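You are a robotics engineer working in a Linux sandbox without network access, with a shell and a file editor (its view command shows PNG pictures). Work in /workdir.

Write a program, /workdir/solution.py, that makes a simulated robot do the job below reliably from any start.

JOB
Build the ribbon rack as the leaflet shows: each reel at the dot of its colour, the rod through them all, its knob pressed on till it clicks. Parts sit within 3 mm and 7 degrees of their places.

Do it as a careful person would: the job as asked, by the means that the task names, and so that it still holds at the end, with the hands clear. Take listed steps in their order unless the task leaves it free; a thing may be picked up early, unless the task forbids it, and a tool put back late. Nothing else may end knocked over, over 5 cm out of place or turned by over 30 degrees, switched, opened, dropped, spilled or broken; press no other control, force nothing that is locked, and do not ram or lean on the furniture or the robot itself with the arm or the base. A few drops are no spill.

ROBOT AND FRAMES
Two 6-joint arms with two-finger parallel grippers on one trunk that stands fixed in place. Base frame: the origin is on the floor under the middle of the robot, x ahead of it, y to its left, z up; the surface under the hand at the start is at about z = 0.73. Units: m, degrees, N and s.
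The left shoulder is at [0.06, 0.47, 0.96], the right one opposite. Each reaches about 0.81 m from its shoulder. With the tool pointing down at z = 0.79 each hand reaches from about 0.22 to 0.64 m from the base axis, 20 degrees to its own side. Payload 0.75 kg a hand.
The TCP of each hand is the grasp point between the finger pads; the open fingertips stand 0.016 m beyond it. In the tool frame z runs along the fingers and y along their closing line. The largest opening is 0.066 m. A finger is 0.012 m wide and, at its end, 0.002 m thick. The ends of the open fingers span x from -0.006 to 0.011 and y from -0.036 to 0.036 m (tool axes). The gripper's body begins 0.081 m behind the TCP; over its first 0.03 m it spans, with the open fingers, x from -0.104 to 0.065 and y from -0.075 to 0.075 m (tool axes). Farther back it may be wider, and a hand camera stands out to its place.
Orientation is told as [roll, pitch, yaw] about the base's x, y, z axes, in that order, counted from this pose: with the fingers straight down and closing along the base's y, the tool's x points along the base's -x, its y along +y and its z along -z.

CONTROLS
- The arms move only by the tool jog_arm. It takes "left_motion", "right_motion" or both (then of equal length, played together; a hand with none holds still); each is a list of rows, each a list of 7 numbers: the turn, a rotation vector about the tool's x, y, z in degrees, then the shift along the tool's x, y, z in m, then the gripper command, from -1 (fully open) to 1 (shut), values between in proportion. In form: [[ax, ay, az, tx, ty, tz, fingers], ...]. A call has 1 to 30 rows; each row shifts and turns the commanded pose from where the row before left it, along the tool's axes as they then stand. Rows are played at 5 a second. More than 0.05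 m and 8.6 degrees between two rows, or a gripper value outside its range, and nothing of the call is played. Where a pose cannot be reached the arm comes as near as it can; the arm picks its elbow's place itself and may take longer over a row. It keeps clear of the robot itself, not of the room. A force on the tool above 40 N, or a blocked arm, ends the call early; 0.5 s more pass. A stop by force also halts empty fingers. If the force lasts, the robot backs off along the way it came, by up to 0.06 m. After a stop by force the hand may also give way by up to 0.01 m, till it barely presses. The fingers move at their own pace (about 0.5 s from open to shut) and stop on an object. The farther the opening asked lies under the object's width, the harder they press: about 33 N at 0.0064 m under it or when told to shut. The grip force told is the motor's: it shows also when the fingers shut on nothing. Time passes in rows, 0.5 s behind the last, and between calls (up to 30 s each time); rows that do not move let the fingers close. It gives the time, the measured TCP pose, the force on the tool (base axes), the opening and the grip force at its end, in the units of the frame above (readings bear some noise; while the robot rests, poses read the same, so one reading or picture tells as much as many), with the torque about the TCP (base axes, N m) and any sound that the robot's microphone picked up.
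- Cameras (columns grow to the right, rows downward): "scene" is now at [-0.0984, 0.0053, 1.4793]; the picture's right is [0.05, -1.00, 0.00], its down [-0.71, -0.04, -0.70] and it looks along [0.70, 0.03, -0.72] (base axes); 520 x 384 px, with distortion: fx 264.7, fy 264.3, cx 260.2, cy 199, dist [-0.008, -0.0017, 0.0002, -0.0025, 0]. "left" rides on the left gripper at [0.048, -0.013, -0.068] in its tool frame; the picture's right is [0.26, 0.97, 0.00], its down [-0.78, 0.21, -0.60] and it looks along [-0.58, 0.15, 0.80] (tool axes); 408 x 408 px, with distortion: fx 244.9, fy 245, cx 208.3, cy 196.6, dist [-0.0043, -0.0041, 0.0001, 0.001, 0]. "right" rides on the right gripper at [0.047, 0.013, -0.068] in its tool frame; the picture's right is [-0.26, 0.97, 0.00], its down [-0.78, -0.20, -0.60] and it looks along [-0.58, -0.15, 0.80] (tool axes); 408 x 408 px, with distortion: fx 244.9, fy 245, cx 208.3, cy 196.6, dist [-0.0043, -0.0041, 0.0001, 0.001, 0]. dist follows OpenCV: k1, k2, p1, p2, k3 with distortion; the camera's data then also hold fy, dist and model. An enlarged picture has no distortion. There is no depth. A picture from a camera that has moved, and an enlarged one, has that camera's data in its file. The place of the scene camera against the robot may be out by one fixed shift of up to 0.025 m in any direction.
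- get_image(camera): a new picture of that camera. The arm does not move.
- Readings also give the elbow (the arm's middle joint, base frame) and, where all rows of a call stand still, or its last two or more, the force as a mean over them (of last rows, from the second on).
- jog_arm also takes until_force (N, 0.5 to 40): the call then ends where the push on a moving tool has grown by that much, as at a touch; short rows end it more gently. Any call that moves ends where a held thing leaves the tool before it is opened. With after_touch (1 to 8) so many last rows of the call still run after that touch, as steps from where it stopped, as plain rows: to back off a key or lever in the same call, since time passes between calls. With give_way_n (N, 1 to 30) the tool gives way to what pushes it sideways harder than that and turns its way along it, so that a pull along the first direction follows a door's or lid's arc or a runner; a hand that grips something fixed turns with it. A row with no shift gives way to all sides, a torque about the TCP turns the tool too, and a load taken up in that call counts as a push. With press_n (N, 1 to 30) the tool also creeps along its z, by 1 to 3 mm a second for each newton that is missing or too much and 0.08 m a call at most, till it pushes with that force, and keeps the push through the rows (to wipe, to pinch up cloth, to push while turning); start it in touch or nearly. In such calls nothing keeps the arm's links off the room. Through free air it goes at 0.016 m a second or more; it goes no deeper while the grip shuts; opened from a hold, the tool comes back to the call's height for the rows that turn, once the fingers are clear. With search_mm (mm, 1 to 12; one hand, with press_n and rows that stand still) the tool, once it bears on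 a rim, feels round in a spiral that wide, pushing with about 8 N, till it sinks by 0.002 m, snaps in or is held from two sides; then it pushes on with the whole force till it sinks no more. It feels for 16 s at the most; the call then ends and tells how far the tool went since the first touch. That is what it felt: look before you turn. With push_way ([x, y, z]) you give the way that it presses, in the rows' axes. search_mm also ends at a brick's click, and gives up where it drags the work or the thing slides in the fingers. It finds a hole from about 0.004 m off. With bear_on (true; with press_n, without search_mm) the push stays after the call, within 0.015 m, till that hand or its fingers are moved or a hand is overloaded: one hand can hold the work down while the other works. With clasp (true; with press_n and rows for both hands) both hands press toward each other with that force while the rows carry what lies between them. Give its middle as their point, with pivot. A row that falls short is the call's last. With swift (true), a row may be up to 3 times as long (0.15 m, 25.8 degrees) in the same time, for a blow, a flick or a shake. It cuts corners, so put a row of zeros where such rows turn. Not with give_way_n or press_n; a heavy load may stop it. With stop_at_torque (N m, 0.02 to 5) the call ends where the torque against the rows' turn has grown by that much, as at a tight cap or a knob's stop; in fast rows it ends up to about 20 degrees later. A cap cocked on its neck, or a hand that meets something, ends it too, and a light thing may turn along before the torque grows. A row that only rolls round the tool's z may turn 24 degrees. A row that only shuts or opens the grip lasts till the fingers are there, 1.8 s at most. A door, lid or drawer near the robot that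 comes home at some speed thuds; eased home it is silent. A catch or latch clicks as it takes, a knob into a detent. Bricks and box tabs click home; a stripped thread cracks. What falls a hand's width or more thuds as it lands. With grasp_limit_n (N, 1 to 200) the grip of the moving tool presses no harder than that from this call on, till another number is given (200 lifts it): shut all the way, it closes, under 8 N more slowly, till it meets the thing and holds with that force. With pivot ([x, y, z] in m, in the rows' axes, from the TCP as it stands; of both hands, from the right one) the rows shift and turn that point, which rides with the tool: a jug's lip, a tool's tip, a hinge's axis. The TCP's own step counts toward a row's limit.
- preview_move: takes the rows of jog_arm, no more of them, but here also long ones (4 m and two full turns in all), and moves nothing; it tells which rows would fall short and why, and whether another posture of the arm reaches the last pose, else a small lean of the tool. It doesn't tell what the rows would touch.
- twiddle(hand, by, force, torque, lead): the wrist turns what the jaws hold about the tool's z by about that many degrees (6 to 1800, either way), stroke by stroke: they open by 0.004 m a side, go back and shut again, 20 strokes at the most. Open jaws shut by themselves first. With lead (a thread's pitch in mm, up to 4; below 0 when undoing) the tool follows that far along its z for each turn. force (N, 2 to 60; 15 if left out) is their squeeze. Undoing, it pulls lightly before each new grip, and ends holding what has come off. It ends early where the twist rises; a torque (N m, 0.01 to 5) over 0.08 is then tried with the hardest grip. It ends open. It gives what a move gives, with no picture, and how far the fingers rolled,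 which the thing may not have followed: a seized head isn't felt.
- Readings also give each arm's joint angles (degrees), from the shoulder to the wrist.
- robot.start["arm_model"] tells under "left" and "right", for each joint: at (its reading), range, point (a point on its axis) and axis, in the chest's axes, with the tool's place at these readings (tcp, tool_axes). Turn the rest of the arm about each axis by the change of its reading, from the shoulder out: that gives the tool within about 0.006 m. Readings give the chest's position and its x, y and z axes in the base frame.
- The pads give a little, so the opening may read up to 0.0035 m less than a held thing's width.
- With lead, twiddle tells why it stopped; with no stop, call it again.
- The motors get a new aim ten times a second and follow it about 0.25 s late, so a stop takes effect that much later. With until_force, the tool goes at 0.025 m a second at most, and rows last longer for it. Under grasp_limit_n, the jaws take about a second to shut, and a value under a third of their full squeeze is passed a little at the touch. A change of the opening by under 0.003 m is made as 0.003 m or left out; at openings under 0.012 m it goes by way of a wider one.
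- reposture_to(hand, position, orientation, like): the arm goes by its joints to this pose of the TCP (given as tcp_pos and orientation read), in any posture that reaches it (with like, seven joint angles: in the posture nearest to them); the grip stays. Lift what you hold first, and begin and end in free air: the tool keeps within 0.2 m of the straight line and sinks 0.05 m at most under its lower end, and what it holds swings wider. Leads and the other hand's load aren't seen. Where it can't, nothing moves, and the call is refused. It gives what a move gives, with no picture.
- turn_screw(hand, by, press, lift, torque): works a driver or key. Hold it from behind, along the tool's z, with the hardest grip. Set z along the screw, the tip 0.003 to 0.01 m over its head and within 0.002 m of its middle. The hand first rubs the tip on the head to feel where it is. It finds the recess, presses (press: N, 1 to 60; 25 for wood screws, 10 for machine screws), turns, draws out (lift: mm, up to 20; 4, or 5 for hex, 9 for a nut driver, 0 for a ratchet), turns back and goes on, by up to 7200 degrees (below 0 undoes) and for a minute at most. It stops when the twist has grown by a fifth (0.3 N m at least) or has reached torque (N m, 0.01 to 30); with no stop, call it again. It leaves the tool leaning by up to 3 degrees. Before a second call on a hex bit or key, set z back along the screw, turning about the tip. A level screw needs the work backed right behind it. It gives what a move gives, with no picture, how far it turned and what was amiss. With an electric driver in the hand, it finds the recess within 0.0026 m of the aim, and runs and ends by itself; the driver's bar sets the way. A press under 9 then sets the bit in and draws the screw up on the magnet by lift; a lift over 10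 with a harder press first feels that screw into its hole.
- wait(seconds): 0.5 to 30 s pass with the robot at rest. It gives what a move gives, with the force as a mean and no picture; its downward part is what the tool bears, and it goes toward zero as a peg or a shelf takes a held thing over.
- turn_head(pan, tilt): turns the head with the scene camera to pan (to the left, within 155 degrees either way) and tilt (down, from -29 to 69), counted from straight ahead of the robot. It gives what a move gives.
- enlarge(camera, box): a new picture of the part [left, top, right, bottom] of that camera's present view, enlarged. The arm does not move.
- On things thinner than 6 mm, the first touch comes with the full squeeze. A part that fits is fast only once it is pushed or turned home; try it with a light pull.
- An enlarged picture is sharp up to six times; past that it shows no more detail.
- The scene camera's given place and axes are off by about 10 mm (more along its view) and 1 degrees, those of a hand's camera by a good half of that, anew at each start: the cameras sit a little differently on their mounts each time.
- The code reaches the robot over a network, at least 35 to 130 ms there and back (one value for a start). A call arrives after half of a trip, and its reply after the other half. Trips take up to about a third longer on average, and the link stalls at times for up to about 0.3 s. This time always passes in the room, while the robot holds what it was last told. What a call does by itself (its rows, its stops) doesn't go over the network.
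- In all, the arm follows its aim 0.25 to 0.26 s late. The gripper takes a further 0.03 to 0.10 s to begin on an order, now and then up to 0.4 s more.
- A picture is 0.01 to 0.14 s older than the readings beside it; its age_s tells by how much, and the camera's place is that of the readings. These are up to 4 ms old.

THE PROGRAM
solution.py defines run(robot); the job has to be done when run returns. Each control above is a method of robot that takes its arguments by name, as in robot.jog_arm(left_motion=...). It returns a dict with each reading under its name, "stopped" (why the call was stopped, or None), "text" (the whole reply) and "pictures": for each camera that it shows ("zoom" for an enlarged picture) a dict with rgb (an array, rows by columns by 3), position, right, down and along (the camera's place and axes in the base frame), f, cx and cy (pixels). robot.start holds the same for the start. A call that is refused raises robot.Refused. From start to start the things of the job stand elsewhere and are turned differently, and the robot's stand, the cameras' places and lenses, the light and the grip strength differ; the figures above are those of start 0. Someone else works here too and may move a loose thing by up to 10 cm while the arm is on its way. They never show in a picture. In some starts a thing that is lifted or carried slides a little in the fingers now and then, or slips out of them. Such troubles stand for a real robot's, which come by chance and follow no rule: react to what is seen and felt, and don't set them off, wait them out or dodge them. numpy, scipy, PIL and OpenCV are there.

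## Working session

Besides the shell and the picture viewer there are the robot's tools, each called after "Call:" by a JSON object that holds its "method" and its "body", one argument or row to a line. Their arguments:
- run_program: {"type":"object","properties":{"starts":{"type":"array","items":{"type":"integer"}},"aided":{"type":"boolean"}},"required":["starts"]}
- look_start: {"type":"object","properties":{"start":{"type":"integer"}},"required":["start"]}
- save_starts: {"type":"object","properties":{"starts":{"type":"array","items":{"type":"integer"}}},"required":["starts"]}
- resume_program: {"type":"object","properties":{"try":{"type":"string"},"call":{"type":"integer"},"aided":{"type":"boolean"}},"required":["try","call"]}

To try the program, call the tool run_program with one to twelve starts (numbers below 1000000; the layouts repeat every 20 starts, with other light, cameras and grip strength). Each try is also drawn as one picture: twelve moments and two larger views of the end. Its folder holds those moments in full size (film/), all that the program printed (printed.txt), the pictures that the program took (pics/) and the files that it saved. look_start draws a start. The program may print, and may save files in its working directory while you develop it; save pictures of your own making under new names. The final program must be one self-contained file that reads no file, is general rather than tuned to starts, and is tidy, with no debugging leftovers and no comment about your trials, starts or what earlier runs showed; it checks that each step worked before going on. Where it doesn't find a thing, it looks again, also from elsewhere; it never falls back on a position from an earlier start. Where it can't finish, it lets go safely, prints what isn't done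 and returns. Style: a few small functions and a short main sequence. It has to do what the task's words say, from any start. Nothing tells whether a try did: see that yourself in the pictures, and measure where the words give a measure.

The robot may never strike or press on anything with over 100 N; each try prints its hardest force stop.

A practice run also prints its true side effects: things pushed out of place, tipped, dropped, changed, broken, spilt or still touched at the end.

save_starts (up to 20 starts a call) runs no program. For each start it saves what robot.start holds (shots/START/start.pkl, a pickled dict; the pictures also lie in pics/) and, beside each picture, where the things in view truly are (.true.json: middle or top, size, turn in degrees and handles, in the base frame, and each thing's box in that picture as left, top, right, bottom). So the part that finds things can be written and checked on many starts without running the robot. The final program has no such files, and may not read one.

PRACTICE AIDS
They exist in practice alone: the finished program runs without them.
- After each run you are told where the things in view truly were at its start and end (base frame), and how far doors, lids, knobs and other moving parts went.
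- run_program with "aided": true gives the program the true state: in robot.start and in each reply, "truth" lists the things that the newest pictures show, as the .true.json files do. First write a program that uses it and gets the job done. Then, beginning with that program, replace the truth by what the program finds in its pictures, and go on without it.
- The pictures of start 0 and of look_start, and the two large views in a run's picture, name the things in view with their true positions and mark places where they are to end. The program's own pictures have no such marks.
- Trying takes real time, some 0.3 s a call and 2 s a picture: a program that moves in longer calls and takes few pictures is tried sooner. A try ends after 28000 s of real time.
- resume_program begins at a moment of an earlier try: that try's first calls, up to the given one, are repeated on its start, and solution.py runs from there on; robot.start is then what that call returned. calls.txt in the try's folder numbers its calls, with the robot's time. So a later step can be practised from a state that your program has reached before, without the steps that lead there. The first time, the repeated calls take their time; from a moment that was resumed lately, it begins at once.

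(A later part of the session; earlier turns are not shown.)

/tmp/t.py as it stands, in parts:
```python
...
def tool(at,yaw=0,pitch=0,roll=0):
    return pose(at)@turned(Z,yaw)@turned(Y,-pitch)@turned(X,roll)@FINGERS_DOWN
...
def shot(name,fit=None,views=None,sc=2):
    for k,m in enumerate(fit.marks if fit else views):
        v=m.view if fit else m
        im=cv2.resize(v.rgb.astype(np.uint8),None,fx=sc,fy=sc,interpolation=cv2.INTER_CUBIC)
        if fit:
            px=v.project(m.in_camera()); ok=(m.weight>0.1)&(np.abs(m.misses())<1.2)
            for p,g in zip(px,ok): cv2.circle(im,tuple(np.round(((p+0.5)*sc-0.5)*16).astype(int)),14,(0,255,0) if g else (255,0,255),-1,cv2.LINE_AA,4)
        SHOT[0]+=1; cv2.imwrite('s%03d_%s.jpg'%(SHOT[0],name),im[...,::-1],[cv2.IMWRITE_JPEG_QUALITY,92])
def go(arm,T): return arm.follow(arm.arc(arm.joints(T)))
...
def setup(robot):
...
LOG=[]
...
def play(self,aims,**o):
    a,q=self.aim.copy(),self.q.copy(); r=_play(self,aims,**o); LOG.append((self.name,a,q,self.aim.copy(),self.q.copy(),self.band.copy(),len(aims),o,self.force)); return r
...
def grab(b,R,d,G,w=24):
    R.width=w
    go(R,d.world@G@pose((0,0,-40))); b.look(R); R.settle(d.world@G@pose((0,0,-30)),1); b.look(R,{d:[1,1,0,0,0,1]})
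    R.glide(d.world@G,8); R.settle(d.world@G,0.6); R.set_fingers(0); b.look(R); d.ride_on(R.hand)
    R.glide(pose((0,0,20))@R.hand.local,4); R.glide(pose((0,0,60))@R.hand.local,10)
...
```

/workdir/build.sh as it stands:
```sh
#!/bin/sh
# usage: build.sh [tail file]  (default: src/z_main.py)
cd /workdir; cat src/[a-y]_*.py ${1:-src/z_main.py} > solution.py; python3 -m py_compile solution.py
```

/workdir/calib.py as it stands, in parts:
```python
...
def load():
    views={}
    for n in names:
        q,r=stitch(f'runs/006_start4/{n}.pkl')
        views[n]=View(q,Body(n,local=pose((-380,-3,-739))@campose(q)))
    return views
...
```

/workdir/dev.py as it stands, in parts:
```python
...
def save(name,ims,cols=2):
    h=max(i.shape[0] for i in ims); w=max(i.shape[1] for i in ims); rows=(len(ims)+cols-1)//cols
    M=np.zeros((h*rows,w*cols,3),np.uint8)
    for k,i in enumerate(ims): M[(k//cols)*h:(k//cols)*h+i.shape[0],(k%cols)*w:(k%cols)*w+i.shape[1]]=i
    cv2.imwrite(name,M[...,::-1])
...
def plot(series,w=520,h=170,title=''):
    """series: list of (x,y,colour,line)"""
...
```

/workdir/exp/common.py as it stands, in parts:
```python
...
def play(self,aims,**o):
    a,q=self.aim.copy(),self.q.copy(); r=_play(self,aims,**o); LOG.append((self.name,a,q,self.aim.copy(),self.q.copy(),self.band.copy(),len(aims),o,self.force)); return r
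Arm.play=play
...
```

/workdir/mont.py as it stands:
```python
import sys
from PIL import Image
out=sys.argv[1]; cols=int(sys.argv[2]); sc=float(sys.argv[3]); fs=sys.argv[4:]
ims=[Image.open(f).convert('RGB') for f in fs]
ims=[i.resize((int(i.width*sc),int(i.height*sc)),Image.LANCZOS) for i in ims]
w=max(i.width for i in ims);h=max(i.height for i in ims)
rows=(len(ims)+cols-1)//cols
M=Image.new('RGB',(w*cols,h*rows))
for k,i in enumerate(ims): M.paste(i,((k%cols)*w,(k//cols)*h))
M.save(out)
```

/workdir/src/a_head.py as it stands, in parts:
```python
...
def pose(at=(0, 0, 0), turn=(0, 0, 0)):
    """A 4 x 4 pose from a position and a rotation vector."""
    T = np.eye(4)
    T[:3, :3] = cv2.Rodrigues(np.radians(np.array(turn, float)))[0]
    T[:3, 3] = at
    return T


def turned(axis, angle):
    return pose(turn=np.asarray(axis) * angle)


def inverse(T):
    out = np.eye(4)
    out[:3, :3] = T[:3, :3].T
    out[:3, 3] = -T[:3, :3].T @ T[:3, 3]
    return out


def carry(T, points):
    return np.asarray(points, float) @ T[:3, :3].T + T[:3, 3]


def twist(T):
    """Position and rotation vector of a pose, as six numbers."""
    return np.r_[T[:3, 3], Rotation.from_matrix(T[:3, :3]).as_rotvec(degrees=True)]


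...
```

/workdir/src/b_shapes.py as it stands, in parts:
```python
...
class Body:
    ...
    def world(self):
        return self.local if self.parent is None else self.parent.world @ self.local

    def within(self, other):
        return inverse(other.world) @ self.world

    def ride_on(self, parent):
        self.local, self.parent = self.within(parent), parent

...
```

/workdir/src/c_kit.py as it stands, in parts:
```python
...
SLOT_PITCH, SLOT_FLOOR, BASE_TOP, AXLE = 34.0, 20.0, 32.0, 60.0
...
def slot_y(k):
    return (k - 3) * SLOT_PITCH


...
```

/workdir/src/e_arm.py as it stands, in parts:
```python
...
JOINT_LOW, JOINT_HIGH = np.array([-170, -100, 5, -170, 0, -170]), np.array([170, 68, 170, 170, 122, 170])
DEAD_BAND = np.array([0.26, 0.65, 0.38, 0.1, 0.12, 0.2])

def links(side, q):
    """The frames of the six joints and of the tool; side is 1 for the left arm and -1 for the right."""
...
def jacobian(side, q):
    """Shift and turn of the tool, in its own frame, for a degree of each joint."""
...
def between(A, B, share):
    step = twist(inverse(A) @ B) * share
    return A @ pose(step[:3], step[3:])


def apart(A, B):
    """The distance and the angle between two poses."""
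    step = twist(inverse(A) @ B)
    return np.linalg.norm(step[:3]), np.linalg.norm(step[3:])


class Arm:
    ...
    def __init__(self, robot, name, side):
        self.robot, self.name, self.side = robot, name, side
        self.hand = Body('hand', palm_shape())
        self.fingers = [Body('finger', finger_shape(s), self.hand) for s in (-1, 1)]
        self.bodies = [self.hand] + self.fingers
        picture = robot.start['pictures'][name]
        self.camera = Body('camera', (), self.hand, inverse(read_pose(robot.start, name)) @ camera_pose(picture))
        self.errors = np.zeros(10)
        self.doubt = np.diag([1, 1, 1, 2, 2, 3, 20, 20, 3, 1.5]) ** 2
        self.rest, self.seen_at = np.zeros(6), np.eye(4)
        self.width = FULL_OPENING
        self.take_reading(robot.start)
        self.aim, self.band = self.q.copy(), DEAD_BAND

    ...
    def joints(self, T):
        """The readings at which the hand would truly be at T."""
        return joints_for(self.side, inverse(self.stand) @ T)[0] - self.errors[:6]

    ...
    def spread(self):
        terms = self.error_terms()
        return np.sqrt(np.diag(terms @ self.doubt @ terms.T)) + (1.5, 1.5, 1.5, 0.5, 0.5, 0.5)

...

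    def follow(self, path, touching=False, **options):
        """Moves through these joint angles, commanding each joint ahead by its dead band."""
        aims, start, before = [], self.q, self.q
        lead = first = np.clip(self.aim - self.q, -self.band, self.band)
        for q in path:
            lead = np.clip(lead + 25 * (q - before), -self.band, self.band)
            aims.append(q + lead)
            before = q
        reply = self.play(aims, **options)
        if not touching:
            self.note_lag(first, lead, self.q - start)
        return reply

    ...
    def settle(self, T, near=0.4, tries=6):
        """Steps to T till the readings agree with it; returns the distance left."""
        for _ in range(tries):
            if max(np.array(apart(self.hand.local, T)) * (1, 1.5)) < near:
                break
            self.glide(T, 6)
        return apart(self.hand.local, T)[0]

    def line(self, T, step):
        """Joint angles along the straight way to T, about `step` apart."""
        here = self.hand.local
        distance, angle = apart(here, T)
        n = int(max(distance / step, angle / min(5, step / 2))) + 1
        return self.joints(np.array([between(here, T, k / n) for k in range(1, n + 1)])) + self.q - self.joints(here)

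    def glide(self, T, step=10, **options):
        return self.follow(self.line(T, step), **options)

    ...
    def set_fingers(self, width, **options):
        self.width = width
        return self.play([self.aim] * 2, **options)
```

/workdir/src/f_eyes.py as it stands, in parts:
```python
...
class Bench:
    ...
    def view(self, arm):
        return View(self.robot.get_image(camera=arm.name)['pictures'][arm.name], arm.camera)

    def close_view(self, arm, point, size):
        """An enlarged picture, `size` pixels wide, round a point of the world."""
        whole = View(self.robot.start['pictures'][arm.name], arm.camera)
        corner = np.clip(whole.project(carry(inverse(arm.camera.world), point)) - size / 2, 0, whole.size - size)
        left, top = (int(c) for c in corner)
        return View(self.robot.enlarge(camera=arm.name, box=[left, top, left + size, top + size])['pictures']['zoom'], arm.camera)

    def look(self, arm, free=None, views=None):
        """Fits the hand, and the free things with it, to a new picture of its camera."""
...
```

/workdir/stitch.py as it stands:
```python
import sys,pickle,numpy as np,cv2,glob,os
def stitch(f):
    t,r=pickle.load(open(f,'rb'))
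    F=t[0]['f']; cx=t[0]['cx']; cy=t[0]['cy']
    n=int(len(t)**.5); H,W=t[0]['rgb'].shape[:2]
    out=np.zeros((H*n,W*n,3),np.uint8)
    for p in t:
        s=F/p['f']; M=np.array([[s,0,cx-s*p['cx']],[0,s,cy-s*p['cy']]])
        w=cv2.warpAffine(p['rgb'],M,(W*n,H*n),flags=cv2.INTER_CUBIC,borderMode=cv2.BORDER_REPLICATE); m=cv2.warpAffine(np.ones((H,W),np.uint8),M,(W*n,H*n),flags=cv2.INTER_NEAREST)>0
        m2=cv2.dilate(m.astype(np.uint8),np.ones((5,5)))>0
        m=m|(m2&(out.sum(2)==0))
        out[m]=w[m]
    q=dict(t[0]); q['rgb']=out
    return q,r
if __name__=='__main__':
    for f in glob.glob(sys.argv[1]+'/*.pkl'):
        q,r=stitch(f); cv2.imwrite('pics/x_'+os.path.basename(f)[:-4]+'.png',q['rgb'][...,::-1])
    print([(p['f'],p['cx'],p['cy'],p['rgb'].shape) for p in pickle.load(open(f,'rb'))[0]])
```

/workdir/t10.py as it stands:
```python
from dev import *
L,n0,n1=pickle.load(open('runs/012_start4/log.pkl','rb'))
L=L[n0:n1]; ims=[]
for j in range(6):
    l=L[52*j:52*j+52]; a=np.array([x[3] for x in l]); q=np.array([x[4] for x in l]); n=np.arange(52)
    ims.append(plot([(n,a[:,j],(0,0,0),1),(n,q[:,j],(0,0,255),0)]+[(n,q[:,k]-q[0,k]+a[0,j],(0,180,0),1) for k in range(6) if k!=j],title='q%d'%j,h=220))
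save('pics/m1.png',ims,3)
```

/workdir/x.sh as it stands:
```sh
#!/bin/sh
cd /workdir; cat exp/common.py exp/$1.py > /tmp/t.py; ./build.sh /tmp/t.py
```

View /workdir/pics/m1.png

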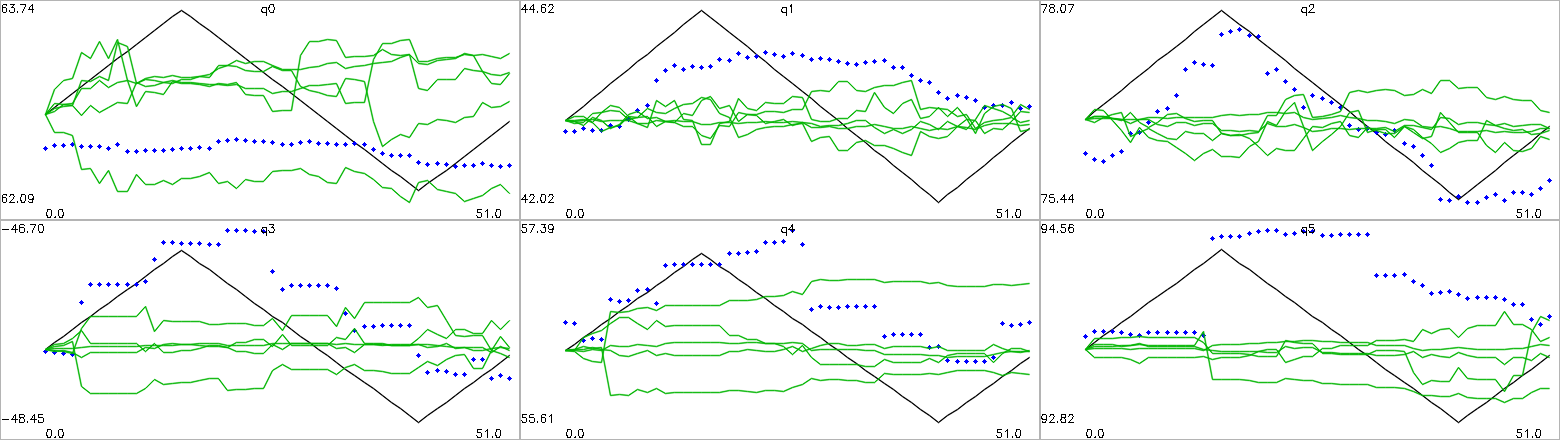

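View /workdir/pics/m2.png

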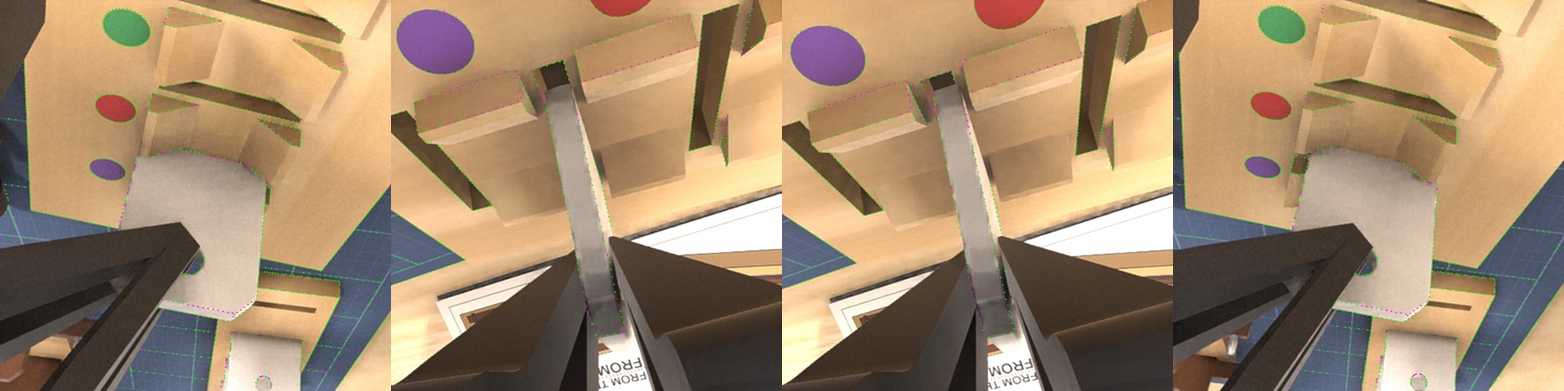

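```bash
cd /workdir && cat > exp/e4.py <<'E'
def run(robot):
    b=setup(robot); kit=b.kit; R,L=b.right,b.left
    d=kit.dividers[0]; G=tool((-9,0,42),0,40); grab(b,R,d,G)
    slot=lambda h,x=0,y=0,a=0:kit.base.world@pose((x,slot_y(1)+y,BASE_TOP+h),(0,0,a))@inverse(d.local)
    go(R,slot(30)); b.look(R,{kit.base:[3,3,0,0,0,2]})
    n0=len(LOG)
    for j in range(6):
        for s,n in ((1,16),(-1,26),(1,10)):
            for k in range(n): R.play([R.aim+s*np.eye(6)[j]*(0.1 if j in (1,2) else 0.06)])
    n1=len(LOG); rng=np.random.default_rng(0); base=R.aim.copy()
    for k in range(8):
        t=base+rng.uniform(-0.7,0.7,6); A=np.array([.45,1.1,.75,.4,.4,.5])
        R.play([t+A*a for a in (1,1,-.9,-.9,.8,.8,-.7,-.7,.6,.6,-.5,-.5,.4,.4,-.25,-.25,0)]); print('dither',R.aim-R.q)
    eye=kit.base.world@pose((0,slot_y(1),40))
    go(L,eye@tool((-10,190,110),-90,20)); b.look(L)
    def both(tag=None):
        vs=[b.close_view(R,carry(d.world,(0,0,15)),230),b.close_view(L,carry(d.world,(0,0,15)),120)]
        f=b.look(R,{L.hand:L.spread(),d:[1,.3,1,.3,2,.3],kit.base:[.5,.5,0,0,0,.3]},vs)
        if tag: shot(tag,f)
        return twist(d.within(kit.base))-(0,slot_y(1),BASE_TOP,0,0,0)
    R.settle(slot(9)); both()
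    for k in range(5):
        R.settle(slot(1.5),0.4,8); e=both()
        r=R.glide(slot(-8),1.5,touching=True); e2=both()
        print(e,'->',e2,R.force)
        if e2[2]<-3: break
        R.glide(pose((0,0,8))@R.hand.local,3)
    for x,y in ((-3,0),(-7,0),(-12,0),(3,0),(7,0),(12,0),(0,5),(0,-5)):
        R.glide(slot(-7,x,y),1.5,touching=True); print(x,y,both('x' if abs(x)==12 else None),R.force,twist(kit.base.local))
    pickle.dump((LOG,n0,n1),open('log.pkl','wb'))
E
./x.sh e4; sed -i 's/012_start4/013_start4/' t10.py
```

```text
(no output)
```

Call:
{"method": "run_program", "body": {
  "starts": [4]
}}

```text
start 4: the program ran to its end; ended at 375 s after 394 calls; force stops 0; side effects: rr divider0 is still touched; picture: runs/013_start4/film.png
truly, at the start (base frame, m): ribbon rack base middle [0.443, 0.025, 0.759], turned -99.0 degrees; rack end middle [0.31, -0.247, 0.766], turned -90.0 degrees; rack end middle [0.31, -0.337, 0.766], turned -90.0 degrees; rack divider middle [0.475, -0.198, 0.766], turned -90.0 degrees; rack divider middle [0.475, -0.246, 0.766], turned -90.0 degrees; rack divider middle [0.475, -0.294, 0.766], turned -90.0 degrees; rack divider middle [0.475, -0.342, 0.766], turned -90.0 degrees; rack divider middle [0.474, -0.39, 0.766], turned -90.0 degrees; ribbon reel middle [0.342, 0.308, 0.767], turned 0.0 degrees; ribbon reel middle [0.467, 0.233, 0.767], turned 0.0 degrees; ribbon reel middle [0.343, 0.383, 0.767], turned 0.0 degrees; ribbon reel middle [0.467, 0.383, 0.767], turned 0.0 degrees; ribbon reel middle [0.342, 0.233, 0.767], turned 0.0 degrees; ribbon reel middle [0.467, 0.308, 0.767], turned 0.0 degrees; reel rod middle [0.33, 0.002, 0.755], turned 180.0 degrees; guide rail middle [0.283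, 0.003, 0.75], turned -90.0 degrees
truly, at the end (base frame, m): ribbon rack base middle [0.441, 0.025, 0.759], turned -101.0 degrees; rack end middle [0.31, -0.247, 0.766], turned -90.0 degrees; rack end middle [0.31, -0.337, 0.766], turned -90.0 degrees; rack divider middle [0.427, -0.043, 0.792], turned -101.0 degrees; rack divider middle [0.475, -0.245, 0.766], turned -90.0 degrees; rack divider middle [0.475, -0.293, 0.766], turned -90.0 degrees; rack divider middle [0.475, -0.341, 0.766], turned -90.0 degrees; rack divider middle [0.474, -0.389, 0.766], turned -90.0 degrees; ribbon reel middle [0.342, 0.308, 0.767], turned 0.0 degrees; ribbon reel middle [0.467, 0.233, 0.767], turned 0.0 degrees; ribbon reel middle [0.343, 0.383, 0.767], turned 0.0 degrees; ribbon reel middle [0.468, 0.383, 0.767], turned 0.0 degrees; ribbon reel middle [0.342, 0.233, 0.767], turned 0.0 degrees; ribbon reel middle [0.467, 0.308, 0.767], turned 0.0 degrees; reel rod middle [0.33, 0.002, 0.755], turned 180.0 degrees; guide rail middle [0.283, 0.004, 0.75], turned -90.0 degrees
calib 0.9401197604790419
calib 0.9030303030303031
left [  0.97 476.  ] [-0.07  0.16  0.01  1.44  0.39 -1.25 20.71 -0.35  0.1  -0.79]
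left [  0.93 381.  ] [-0.36 -0.07  0.04  1.73  0.64 -2.4  22.59 -5.88 -1.32 -0.15]
right [  0.96 723.  ] [-0.55  0.05 -0.05  0.74  0.31  2.19 19.08 -8.25  0.09 -0.43]
right [  0.94 572.  ] [ -0.37   0.05  -0.27   0.81   0.69   2.93  18.54 -12.32  -0.73   0.02]
dither [-0.03 -0.28  0.53  0.01 -0.48  0.23]
dither [ 0.16 -0.32  0.29 -0.05 -0.34  0.1 ]
dither [ 0.05 -0.4   0.31  0.36 -0.1  -0.23]
dither [ 0.14 -0.09  0.42 -0.1  -0.32  0.36]
dither [ 0.11 -0.23  0.2   0.15 -0.3   0.02]
dither [-0.07 -0.51  0.29  0.21 -0.28 -0.02]
dither [ 0.02 -0.11  0.22  0.21 -0.29  0.01]
dither [-0.17 -0.15  0.62  0.13 -0.49  0.11]
[-0.44 -0.21 -1.78  0.52 -0.12  0.44] -> [-0.44  0.38 -8.12 -0.18  0.35 -0.12] [-1.5 -3.4  0.7]
-3 0 [-0.47 -0.36 -7.3   0.21 -0.07 -0.15] [ 2.2  2.5 -2.2] [62.28 21.99  0.   -0.   -0.   -9.09]
-7 0 [-0.44 -0.34 -6.39  0.57 -0.31  0.12] [ 4.3  3.9 -3.6] [61.79 21.76  0.   -0.   -0.   -9.44]
-12 0 [-0.45 -0.14 -4.74  0.72 -0.24  0.69] [ 5.   2.6 -1.7] [ 59.59  20.66   0.    -0.    -0.   -10.84]
3 0 [ 0.32  0.59 -6.88 -0.4   0.15  0.25] [-5.  -5.   3.3] [ 58.92  20.47   0.    -0.    -0.   -10.87]
7 0 [ 0.33  0.84 -7.33 -0.5   0.3   0.22] [-6.9 -6.2  6.2] [ 58.58  20.46   0.    -0.    -0.   -10.81]
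12 0 [ 0.31  0.92 -7.79 -1.04  0.49  0.4 ] [-10.1  -8.3   6.1] [ 58.88  20.77   0.    -0.    -0.   -10.55]
0 5 [ 0.26  0.77 -8.09 -0.7   0.58 -0.31] [-5.4 -7.2  3.9] [ 59.22  21.52   0.    -0.    -0.   -10.42]
0 -5 [-0.52 -0.37 -5.72  0.96  0.15  0.17] [ 2.9  7.  -3.3] [ 59.39  21.72   0.    -0.    -0.   -10.47]
```

```bash
cd /workdir && python3 t10.py; python3 mont.py pics/m2.png 4 0.48 runs/013_start4/s00[1234]*.jpg; python3 mont.py pics/m3.png 1 1 pics/m1.png pics/m2.png
```

```text
(no output)
```

View /workdir/pics/m3.png

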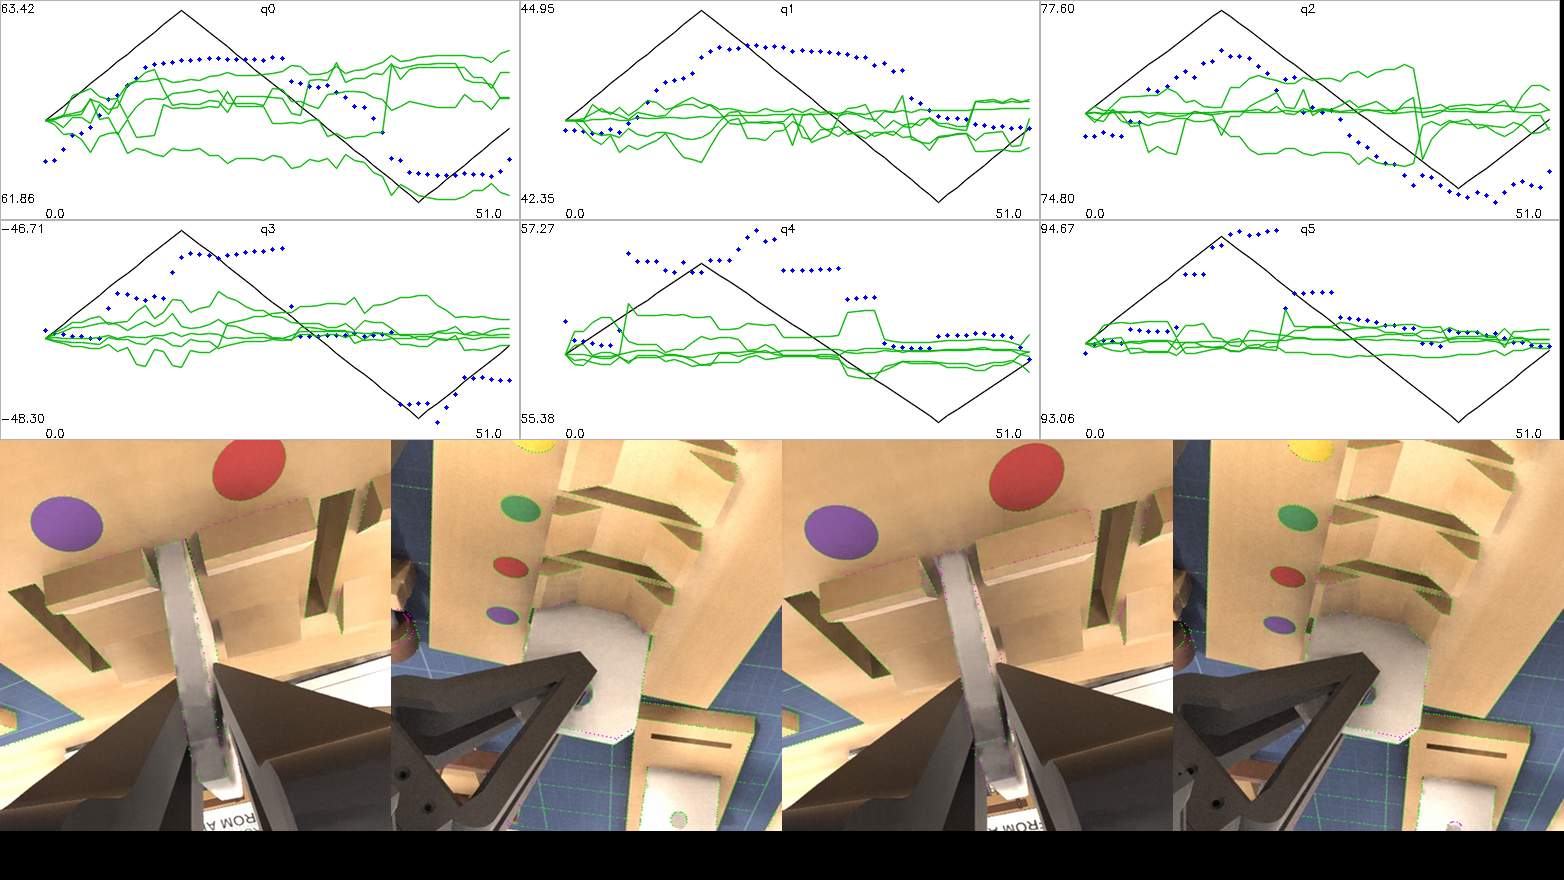

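```bash
cd /workdir
cat > t9.py <<'E'
from dev import *
L=pickle.load(open('runs/011_start4/log.pkl','rb'))+pickle.load(open('runs/012_start4/log.pkl','rb'))[0][-14:]+pickle.load(open('runs/013_start4/log.pkl','rb'))[0][-10:]
A=[];Tq=[]
for l in L:
    if l[0]!='right' or l[7] or np.linalg.norm(l[8])<5: continue
    q=l[4]; J=jacobian(-1,q); R=links(-1,q)[-1][:3,:3]
    Tq.append(-np.degrees(J[:3].T/1000)@(R.T@l[8])); A.append(l[3]-l[4])
A=np.array(A);Tq=np.array(Tq)
save('pics/m1.png',[plot([(A[:,j],Tq[:,j],(0,0,255),0)],title='q%d torque vs lag; slope %.2f Nm/deg'%(j,np.polyfit(A[:,j],Tq[:,j],1)[0]),w=400) for j in range(5)],3)
E
python3 t9.py
```

```text
(no output)
```

View /workdir/pics/m1.png

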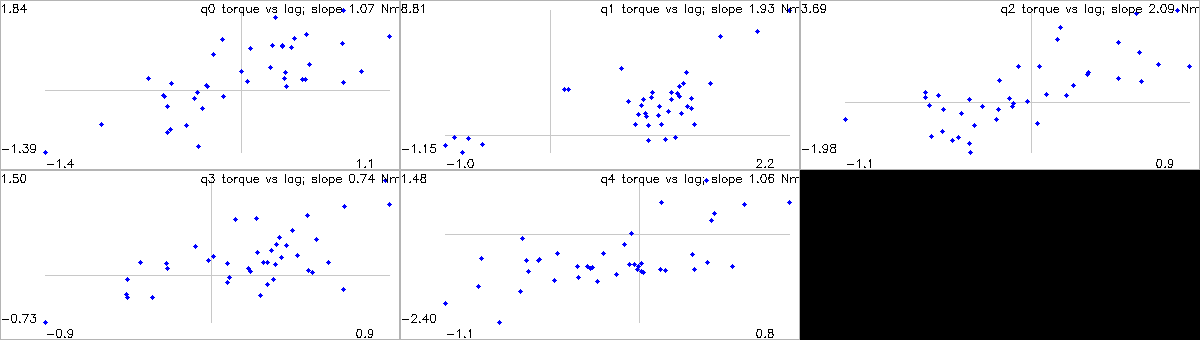

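```bash
cd /workdir && cat > exp/e5.py <<'E'
def run(robot):
    b=setup(robot); kit=b.kit; R,L=b.right,b.left
    out=[]; rng=np.random.default_rng(0)
    for at,pitch in (((10,-160,0),20),((20,-150,0),45)):
        R.width=0
        T=kit.mat.world@tool(at,0,pitch)@pose((0,0,-16))
        go(R,pose((0,0,60))@T); b.look(R); R.glide(pose((0,0,4))@T); R.settle(pose((0,0,4))@T)
        for k in range(30):
            d=np.r_[rng.uniform(-7,7,2)*(k>3),-min(4*k,14)-rng.uniform(0,6)*(k>3)]
            q=R.joints(pose(d)@T); r=R.play([R.aim+(q-R.aim)*s for s in (.33,.66,1,1,1,1)])
            out.append((R.aim.copy(),R.q.copy(),np.array(r['right_mean force']),np.array(r['right_ft_torque']),r['stopped']))
            if k in(1,2,3,4,5): print(d,twist(inverse(kit.mat.world)@R.hand.local@pose((0,0,16)))[:3],r['right_mean force'])
        R.glide(pose((0,0,80))@T)
    pickle.dump(out,open('log.pkl','wb'))
E
./x.sh e5
```

```text
(no output)
```

Call:
{"method": "run_program", "body": {
  "starts": [4]
}}

```text
start 4: the program crashed; ended at 33 s after 22 calls; force stops 1, the hardest at 47 N; side effects: none; picture: runs/014_start4/film.png
truly, at the start (base frame, m): ribbon rack base middle [0.443, 0.025, 0.759], turned -99.0 degrees; rack end middle [0.31, -0.247, 0.766], turned -90.0 degrees; rack end middle [0.31, -0.337, 0.766], turned -90.0 degrees; rack divider middle [0.475, -0.198, 0.766], turned -90.0 degrees; rack divider middle [0.475, -0.246, 0.766], turned -90.0 degrees; rack divider middle [0.475, -0.294, 0.766], turned -90.0 degrees; rack divider middle [0.475, -0.342, 0.766], turned -90.0 degrees; rack divider middle [0.474, -0.39, 0.766], turned -90.0 degrees; ribbon reel middle [0.342, 0.308, 0.767], turned 0.0 degrees; ribbon reel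 middle [0.467, 0.233, 0.767], turned 0.0 degrees; ribbon reel middle [0.343, 0.383, 0.767], turned 0.0 degrees; ribbon reel middle [0.467, 0.383, 0.767], turned 0.0 degrees; ribbon reel middle [0.342, 0.233, 0.767], turned 0.0 degrees; ribbon reel middle [0.467, 0.308, 0.767], turned 0.0 degrees; reel rod middle [0.33, 0.002, 0.755], turned 180.0 degrees; guide rail middle [0.283, 0.003, 0.75], turned -90.0 degrees
truly, at the end (base frame, m): ribbon rack base middle [0.443, 0.025, 0.759], turned -99.0 degrees; rack end middle [0.31, -0.247, 0.766], turned -90.0 degrees; rack end middle [0.31, -0.337, 0.766], turned -90.0 degrees; rack divider middle [0.475, -0.198, 0.766], turned -90.0 degrees; rack divider middle [0.475, -0.342, 0.766], turned -90.0 degrees; rack divider middle [0.474, -0.39, 0.766], turned -90.0 degrees; ribbon reel middle [0.342, 0.308, 0.767], turned 0.0 degrees; ribbon reel middle [0.467, 0.233, 0.767], turned 0.0 degrees; ribbon reel middle [0.343, 0.383, 0.767], turned 0.0 degrees; ribbon reel middle [0.468, 0.383, 0.767], turned 0.0 degrees; ribbon reel middle [0.342, 0.233, 0.767], turned 0.0 degrees; ribbon reel middle [0.467, 0.308, 0.767], turned 0.0 degrees; reel rod middle [0.33, 0.002, 0.755], turned 180.0 degrees; guide rail middle [0.283, 0.003, 0.75], turned -90.0 degrees; guide rail middle [0.239, 0.004, 0.75], turned -90.0 degrees; rod knob middle [0.258, 0.215, 0.75], turned 0.0 degrees
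calib 0.9401197604790419
calib 0.9030303030303031
left [  0.96 470.  ] [-0.07  0.15  0.    1.5   0.37 -1.28 20.73 -0.07  0.11 -0.8 ]
left [  0.94 382.  ] [-0.35 -0.09  0.07  1.8   0.61 -2.46 22.84 -5.81 -1.24 -0.14]
right [  0.96 715.  ] [-0.56  0.06 -0.05  0.72  0.19  2.23 18.81 -8.43  0.02 -0.44]
right [  0.92 579.  ] [ -0.39  -0.03  -0.14   0.74   0.58   2.92  18.62 -12.22  -0.91   0.07]
[-0.  0. -4.] [  12.04 -160.67    2.86] [-3.04, -2.47, 6.09]
[ 0.  0. -8.] [  12.22 -160.69    2.78] [-8.44, -8.02, 17.35]
[  0.   0. -12.] [  12.42 -160.65    2.81] [-12.41, -11.29, 25.61]
Traceback (most recent call last):
  File "solution.py", line 792, in run
    out.append((R.aim.copy(),R.q.copy(),np.array(r['right_mean force']),np.array(r['right_ft_torque']),r['stopped']))
                                                 ~^^^^^^^^^^^^^^^^^^^^
KeyError: 'right_mean force'
```

```bash
cd /workdir && cat > t9.py <<'E'
from dev import *
L=pickle.load(open('runs/014_start4/log.pkl','rb'))
A=[];Tq=[]
for a,q,F,M,s in L:
    J=jacobian(-1,q); R=links(-1,q)[-1][:3,:3]
    Tq.append(-np.degrees(J[:3].T/1000)@(R.T@F)-J[3:].T@(R.T@M)); A.append(a-q)
A=np.array(A);Tq=np.array(Tq)
save('pics/m1.png',[plot([(A[:30,j],Tq[:30,j],(0,0,255),0),(A[30:,j],Tq[30:,j],(255,0,0),0)],title='q%d %.2f Nm/deg'%(j,np.polyfit(A[:,j],Tq[:,j],1)[0]),w=400) for j in range(6)],3)
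E
python3 t9.py
```

```text
Traceback (most recent call last):
  File "/workdir/t9.py", line 2, in <module>
    L=pickle.load(open('runs/014_start4/log.pkl','rb'))
                  ~~~~^^^^^^^^^^^^^^^^^^^^^^^^^^^^^^^^
FileNotFoundError: [Errno 2] No such file or directory: 'runs/014_start4/log.pkl'
```

View /workdir/pics/m1.png

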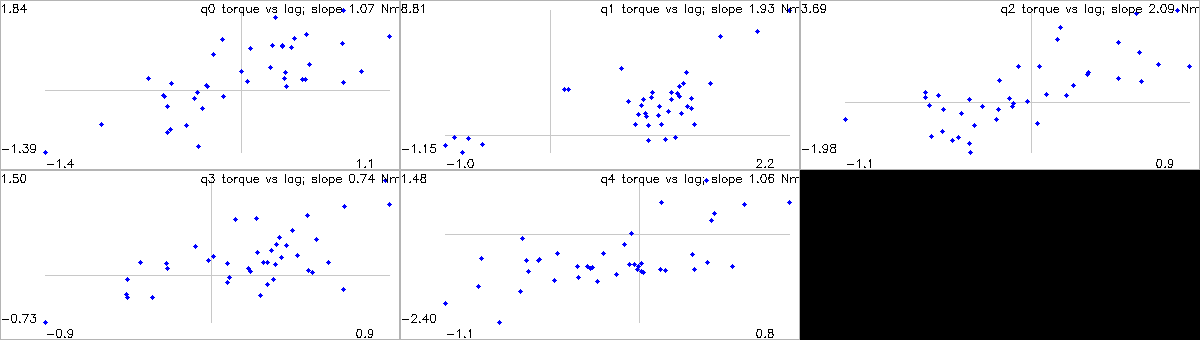

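```bash
cd /workdir && sed -i 's/rng.uniform(-7,7,2)\*(k>3),-min(4\*k,14)-rng.uniform(0,6)\*(k>3)/rng.uniform(-4,4,2)*(k>1),-min(3*k,3)-rng.uniform(0,4)*(k>1)/; s/r\[.right_mean force.\]/R.force/g' exp/e5.py && ./x.sh e5; sed -i 's/014_start4/015_start4/' t9.py
```

```text
(no output)
```

Call:
{"method": "run_program", "body": {
  "starts": [4]
}}

```text
start 4: the program ran to its end; ended at 150 s after 88 calls; force stops 1, the hardest at 41 N; side effects: none; picture: runs/015_start4/film.png
truly, at the start (base frame, m): ribbon rack base middle [0.443, 0.025, 0.759], turned -99.0 degrees; rack end middle [0.31, -0.247, 0.766], turned -90.0 degrees; rack end middle [0.31, -0.337, 0.766], turned -90.0 degrees; rack divider middle [0.475, -0.198, 0.766], turned -90.0 degrees; rack divider middle [0.475, -0.246, 0.766], turned -90.0 degrees; rack divider middle [0.475, -0.294, 0.766], turned -90.0 degrees; rack divider middle [0.475, -0.342, 0.766], turned -90.0 degrees; rack divider middle [0.474, -0.39, 0.766], turned -90.0 degrees; ribbon reel middle [0.342, 0.308, 0.767], turned 0.0 degrees; ribbon reel middle [0.467, 0.233, 0.767], turned 0.0 degrees; ribbon reel middle [0.343, 0.383, 0.767], turned 0.0 degrees; ribbon reel middle [0.467, 0.383, 0.767], turned 0.0 degrees; ribbon reel middle [0.342, 0.233, 0.767], turned 0.0 degrees; ribbon reel middle [0.467, 0.308, 0.767], turned 0.0 degrees; reel rod middle [0.33, 0.002, 0.755], turned 180.0 degrees; guide rail middle [0.283, 0.003, 0.75], turned -90.0 degrees
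truly, at the end (base frame, m): ribbon rack base middle [0.444, 0.025, 0.759], turned -99.0 degrees; rack end middle [0.31, -0.247, 0.766], turned -90.0 degrees; rack end middle [0.31, -0.337, 0.766], turned -90.0 degrees; rack divider middle [0.475, -0.197, 0.766], turned -90.0 degrees; rack divider middle [0.475, -0.245, 0.766], turned -90.0 degrees; rack divider middle [0.475, -0.293, 0.766], turned -90.0 degrees; rack divider middle [0.475, -0.341, 0.766], turned -90.0 degrees; ribbon reel middle [0.342, 0.308, 0.767], turned 0.0 degrees; ribbon reel middle [0.467, 0.233, 0.767], turned 0.0 degrees; ribbon reel middle [0.343, 0.383, 0.767], turned 0.0 degrees; ribbon reel middle [0.468, 0.383, 0.767], turned 0.0 degrees; ribbon reel middle [0.342, 0.233, 0.767], turned 0.0 degrees; ribbon reel middle [0.467, 0.308, 0.767], turned 0.0 degrees; reel rod middle [0.33, 0.002, 0.755], turned 180.0 degrees; guide rail middle [0.283, 0.004, 0.75], turned -90.0 degrees; guide rail middle [0.239, 0.004, 0.75], turned -90.0 degrees
calib 0.9401197604790419
calib 0.9030303030303031
left [  0.96 470.  ] [-0.07  0.15  0.    1.5   0.37 -1.28 20.73 -0.07  0.11 -0.8 ]
left [  0.94 382.  ] [-0.35 -0.09  0.07  1.8   0.61 -2.46 22.84 -5.81 -1.24 -0.14]
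right [  0.96 711.  ] [-0.56  0.05 -0.05  0.78  0.26  2.24 18.94 -8.26  0.07 -0.44]
right [  0.94 563.  ] [ -0.36  -0.04  -0.17   0.78   0.66   2.92  18.62 -12.41  -0.99   0.08]
[-0.  0. -3.] [  14.1  -158.41    4.14] [ 1.  -0.3  0.3]
[ 0.85  1.84 -5.17] [  13.91 -158.85    2.95] [-4.5 -4.1 10.1]
[ 3.48  2.53 -3.01] [  13.92 -158.83    2.93] [-5.2 -4.5  6.6]
[ 2.86 -3.73 -5.92] [  14.15 -158.54    2.86] [-4.4 -2.8 12.8]
[-2.59  2.91 -5.17] [  14.08 -158.55    2.97] [ 0.1 -2.1  5.1]
[ 0.  0. -3.] [  21.32 -148.04    5.98] [-2.3 -0.5  4.3]
[-2.81  3.78 -6.56] [  20.96 -148.32    6.04] [ 0.7 -0.4  2. ]
[ 2.58 -0.16 -3.93] [  21.28 -147.76    5.95] [-2.9 -1.3  4.2]
[ 2.42  3.39 -4.06] [  21.63 -146.7     6.41] [-0.7 -2.2  2. ]
[ 0.31 -0.46 -6.72] [  22.43 -145.26    7.18] [0.  0.5 0.7]
```

```bash
cd /workdir && python3 t9.py
```

```text
(no output)
```

View /workdir/pics/m1.png

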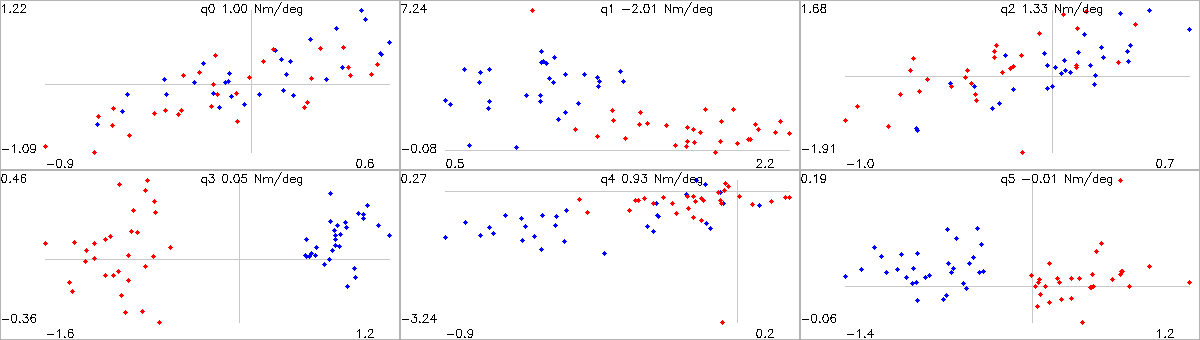

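```bash
cd /workdir && cat > t11.py <<'E'
from dev import *
from scipy.optimize import least_squares
L=pickle.load(open('runs/015_start4/log.pkl','rb'))[:30]
q=L[5][1]; J=jacobian(-1,q); R=links(-1,q)[-1][:3,:3]
Jp=R@(J[:3]+np.cross(np.radians(J[3:].T),(0,0,16)).T)  # mm/deg at the tip
def C(K): return Jp@np.diag(1/K)@np.degrees(Jp.T/1000)
K=np.radians([43,265,227,10,37,10.4]); print(K, np.linalg.solve(C(K),(0,0,-4)),np.linalg.inv(C(K)),C(K))
D=np.array([Jp@(a-q) for a,q,F,M,s in L[2:]]); F=-np.array([F for a,q,F,M,s in L[2:]])
A=np.c_[D,np.ones(len(D))]; print(np.linalg.lstsq(A,F,rcond=None)[0].T)
E
python3 t11.py
```

```text
[0.75 4.63 3.96 0.17 0.65 0.18] [ 2.86  2.28 -6.81] [[ 0.65  0.39 -0.72]
 [ 0.39  0.48 -0.57]
 [-0.72 -0.57  1.7 ]] [[ 3.71 -1.96  0.9 ]
 [-1.96  4.46  0.67]
 [ 0.9   0.67  1.19]]
[[ 0.81  0.3  -0.99 -1.54]
 [ 0.48  0.59 -0.82 -0.63]
 [-0.43  0.17  1.73  2.58]]
```

```bash
cd /workdir && python3 - <<'E'
s=open('src/e_arm.py').read()
s=s.replace("DEAD_BAND = np.array([0.26, 0.65, 0.38, 0.1, 0.12, 0.2])","DEAD_BAND = np.array([0.28, 0.7, 0.4, 0.1, 0.1, 0.15])\nSTIFFNESS = np.array([1.0, 6.0, 5.1, 0.23, 0.84, 0.24])")
a=s.index('    def follow('); b=s.index('    def line(')
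s=s[:a]+'''    def follow(self, path, bends=None, **options):
        """Moves through these joint angles, each joint commanded ahead by its dead band and its bend."""
        aims, start, before = [], self.q, self.q
        lead = np.clip(self.aim - self.q, -DEAD_BAND, DEAD_BAND)
        for q in path:
            lead = np.clip(lead + 6 * (q - before), -DEAD_BAND, DEAD_BAND)
            aims.append(q + lead)
            before = q
        reply = self.play(aims if bends is None else np.add(aims, bends), **options)
        if bends is None:
            self.aim = self.aim - np.clip(self.aim - self.q - lead, -0.5, 0.5) * (np.abs(self.q - start) > 0.15) * 0.6
        return reply

    def bend(self, force, point):
        """How far the joints must be commanded on to push with this force at this point."""
        back = inverse(self.hand.local)
        push, lever = back[:3, :3] @ force, carry(back, point)
        J = jacobian(self.side, self.q)
        return (np.degrees(push @ J[:3]) + np.cross(lever, push) @ J[3:]) / 1000 / STIFFNESS

    def press(self, stations, point, **options):
        """Goes through (pose, force, rows) stations, pushing at `point` with each station's force."""
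        path, bends, here, bend = [], [], self.hand.local, np.zeros(6)
        for T, force, n in stations:
            after = self.bend(force, point)
            path += [between(here, T, k / n) for k in range(1, n + 1)]
            bends += [bend + (after - bend) * k / n for k in range(1, n + 1)]
            here, bend = T, after
        return self.follow(self.joints(np.array(path)) + self.q - self.joints(self.hand.local), bends, **options)

    def settle(self, T, near=0.8, tries=6):
        """Steps to T till the readings agree with it; returns the distance left."""
        for _ in range(tries):
            if max(apart(self.hand.local, T)) < near:
                break
            self.glide(T, 6)
        return apart(self.hand.local, T)[0]

'''+s[b:]
s=s.replace("self.aim, self.band = self.q.copy(), DEAD_BAND","self.aim = self.q.copy()")
s=s.replace("n = int(max(distance / step, angle / min(5, step / 2))) + 1","n = int(max(distance / step, angle / min(5, step / 2))) + 2")
open('src/e_arm.py','w').write(s)
E
sed -i 's/self.band.copy()/None/' exp/common.py
cat > exp/e6.py <<'E'
def run(robot):
    b=setup(robot); kit=b.kit; R,L=b.right,b.left
    rng=np.random.default_rng(0)
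    for d,pitch,slots in ((kit.ends[0],35,(0,)),(kit.dividers[0],50,(1,2))):
      G=tool((-9,0,42),0,pitch); grab(b,R,d,G)
      def see(): return b.look(R,{d:[.5,.2,.5,.2,1,.2],kit.base:[1,1,0,0,0,.5]},[b.view(R)])
      for k in slots:
        s=R.side
        def at(x,y,z,lean,tip,e=(0,0,0)):
            return kit.base.world@pose((-22.3+x+e[0],slot_y(k)+s*(3.3-y)+e[1],BASE_TOP+z),(0,0,e[2]))@turned(X,-s*lean)@turned(Y,-tip)@pose((22,-3*s,0))@inverse(d.local)
        go(R,at(3,1.5,30,7,7)); b.look(R,{kit.base:[3,3,0,0,0,2]})
        for n in range(8):
            e=rng.uniform(-1,1,3)*(1.5,0.9,0.7); c=len(LOG)
            R.glide(at(3,1.5,8,7,7),6); see()
            R.settle(at(3,1.5,2.5,7,7,e),0.8); c=len(LOG)-c
            h=twist(inverse(kit.base.world)@R.hand.local@inverse(at(3,1.5,2.5,7,7))@kit.base.world@pose((-22,slot_y(k),32)))-(-22,slot_y(k),32,0,0,0)
            B=kit.base.world[:3,:3]; F=lambda x,y,z:B@(x,s*y,z)
            R.press([(at(3,1.5,-1,7,7,e),F(0,0,-1.5),3),(at(2,-.5,-2.5,7,7,e),F(0,1.5,-1.5),4),(at(0,0,-5,3,6,e),F(-2,1,-2),4),(at(0,0,-6,0,0,e),F(-2,1,-3),5),(at(.3,.3,-12,0,0,e),F(0,0,-4),5),(at(.3,.3,-12,0,0,e),F(0,0,-4),2)],d.world[:3,3])
            f=see(); print(k,c,h,'->',twist(d.within(kit.base))-(0,slot_y(k),32,0,0,0),R.force,twist(R.hand.within(d)@inverse(G))[[0,2,4]],twist(kit.base.local)[[0,1,5]])
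            if n==7 and k==slots[-1]: break
            R.glide(pose((0,0,20))@R.hand.local,3)
      R.set_fingers(18); d.ride_on(kit.base); R.glide(R.hand.local@pose((0,0,-60)))
E
./x.sh e6
```

```text
(no output)
```

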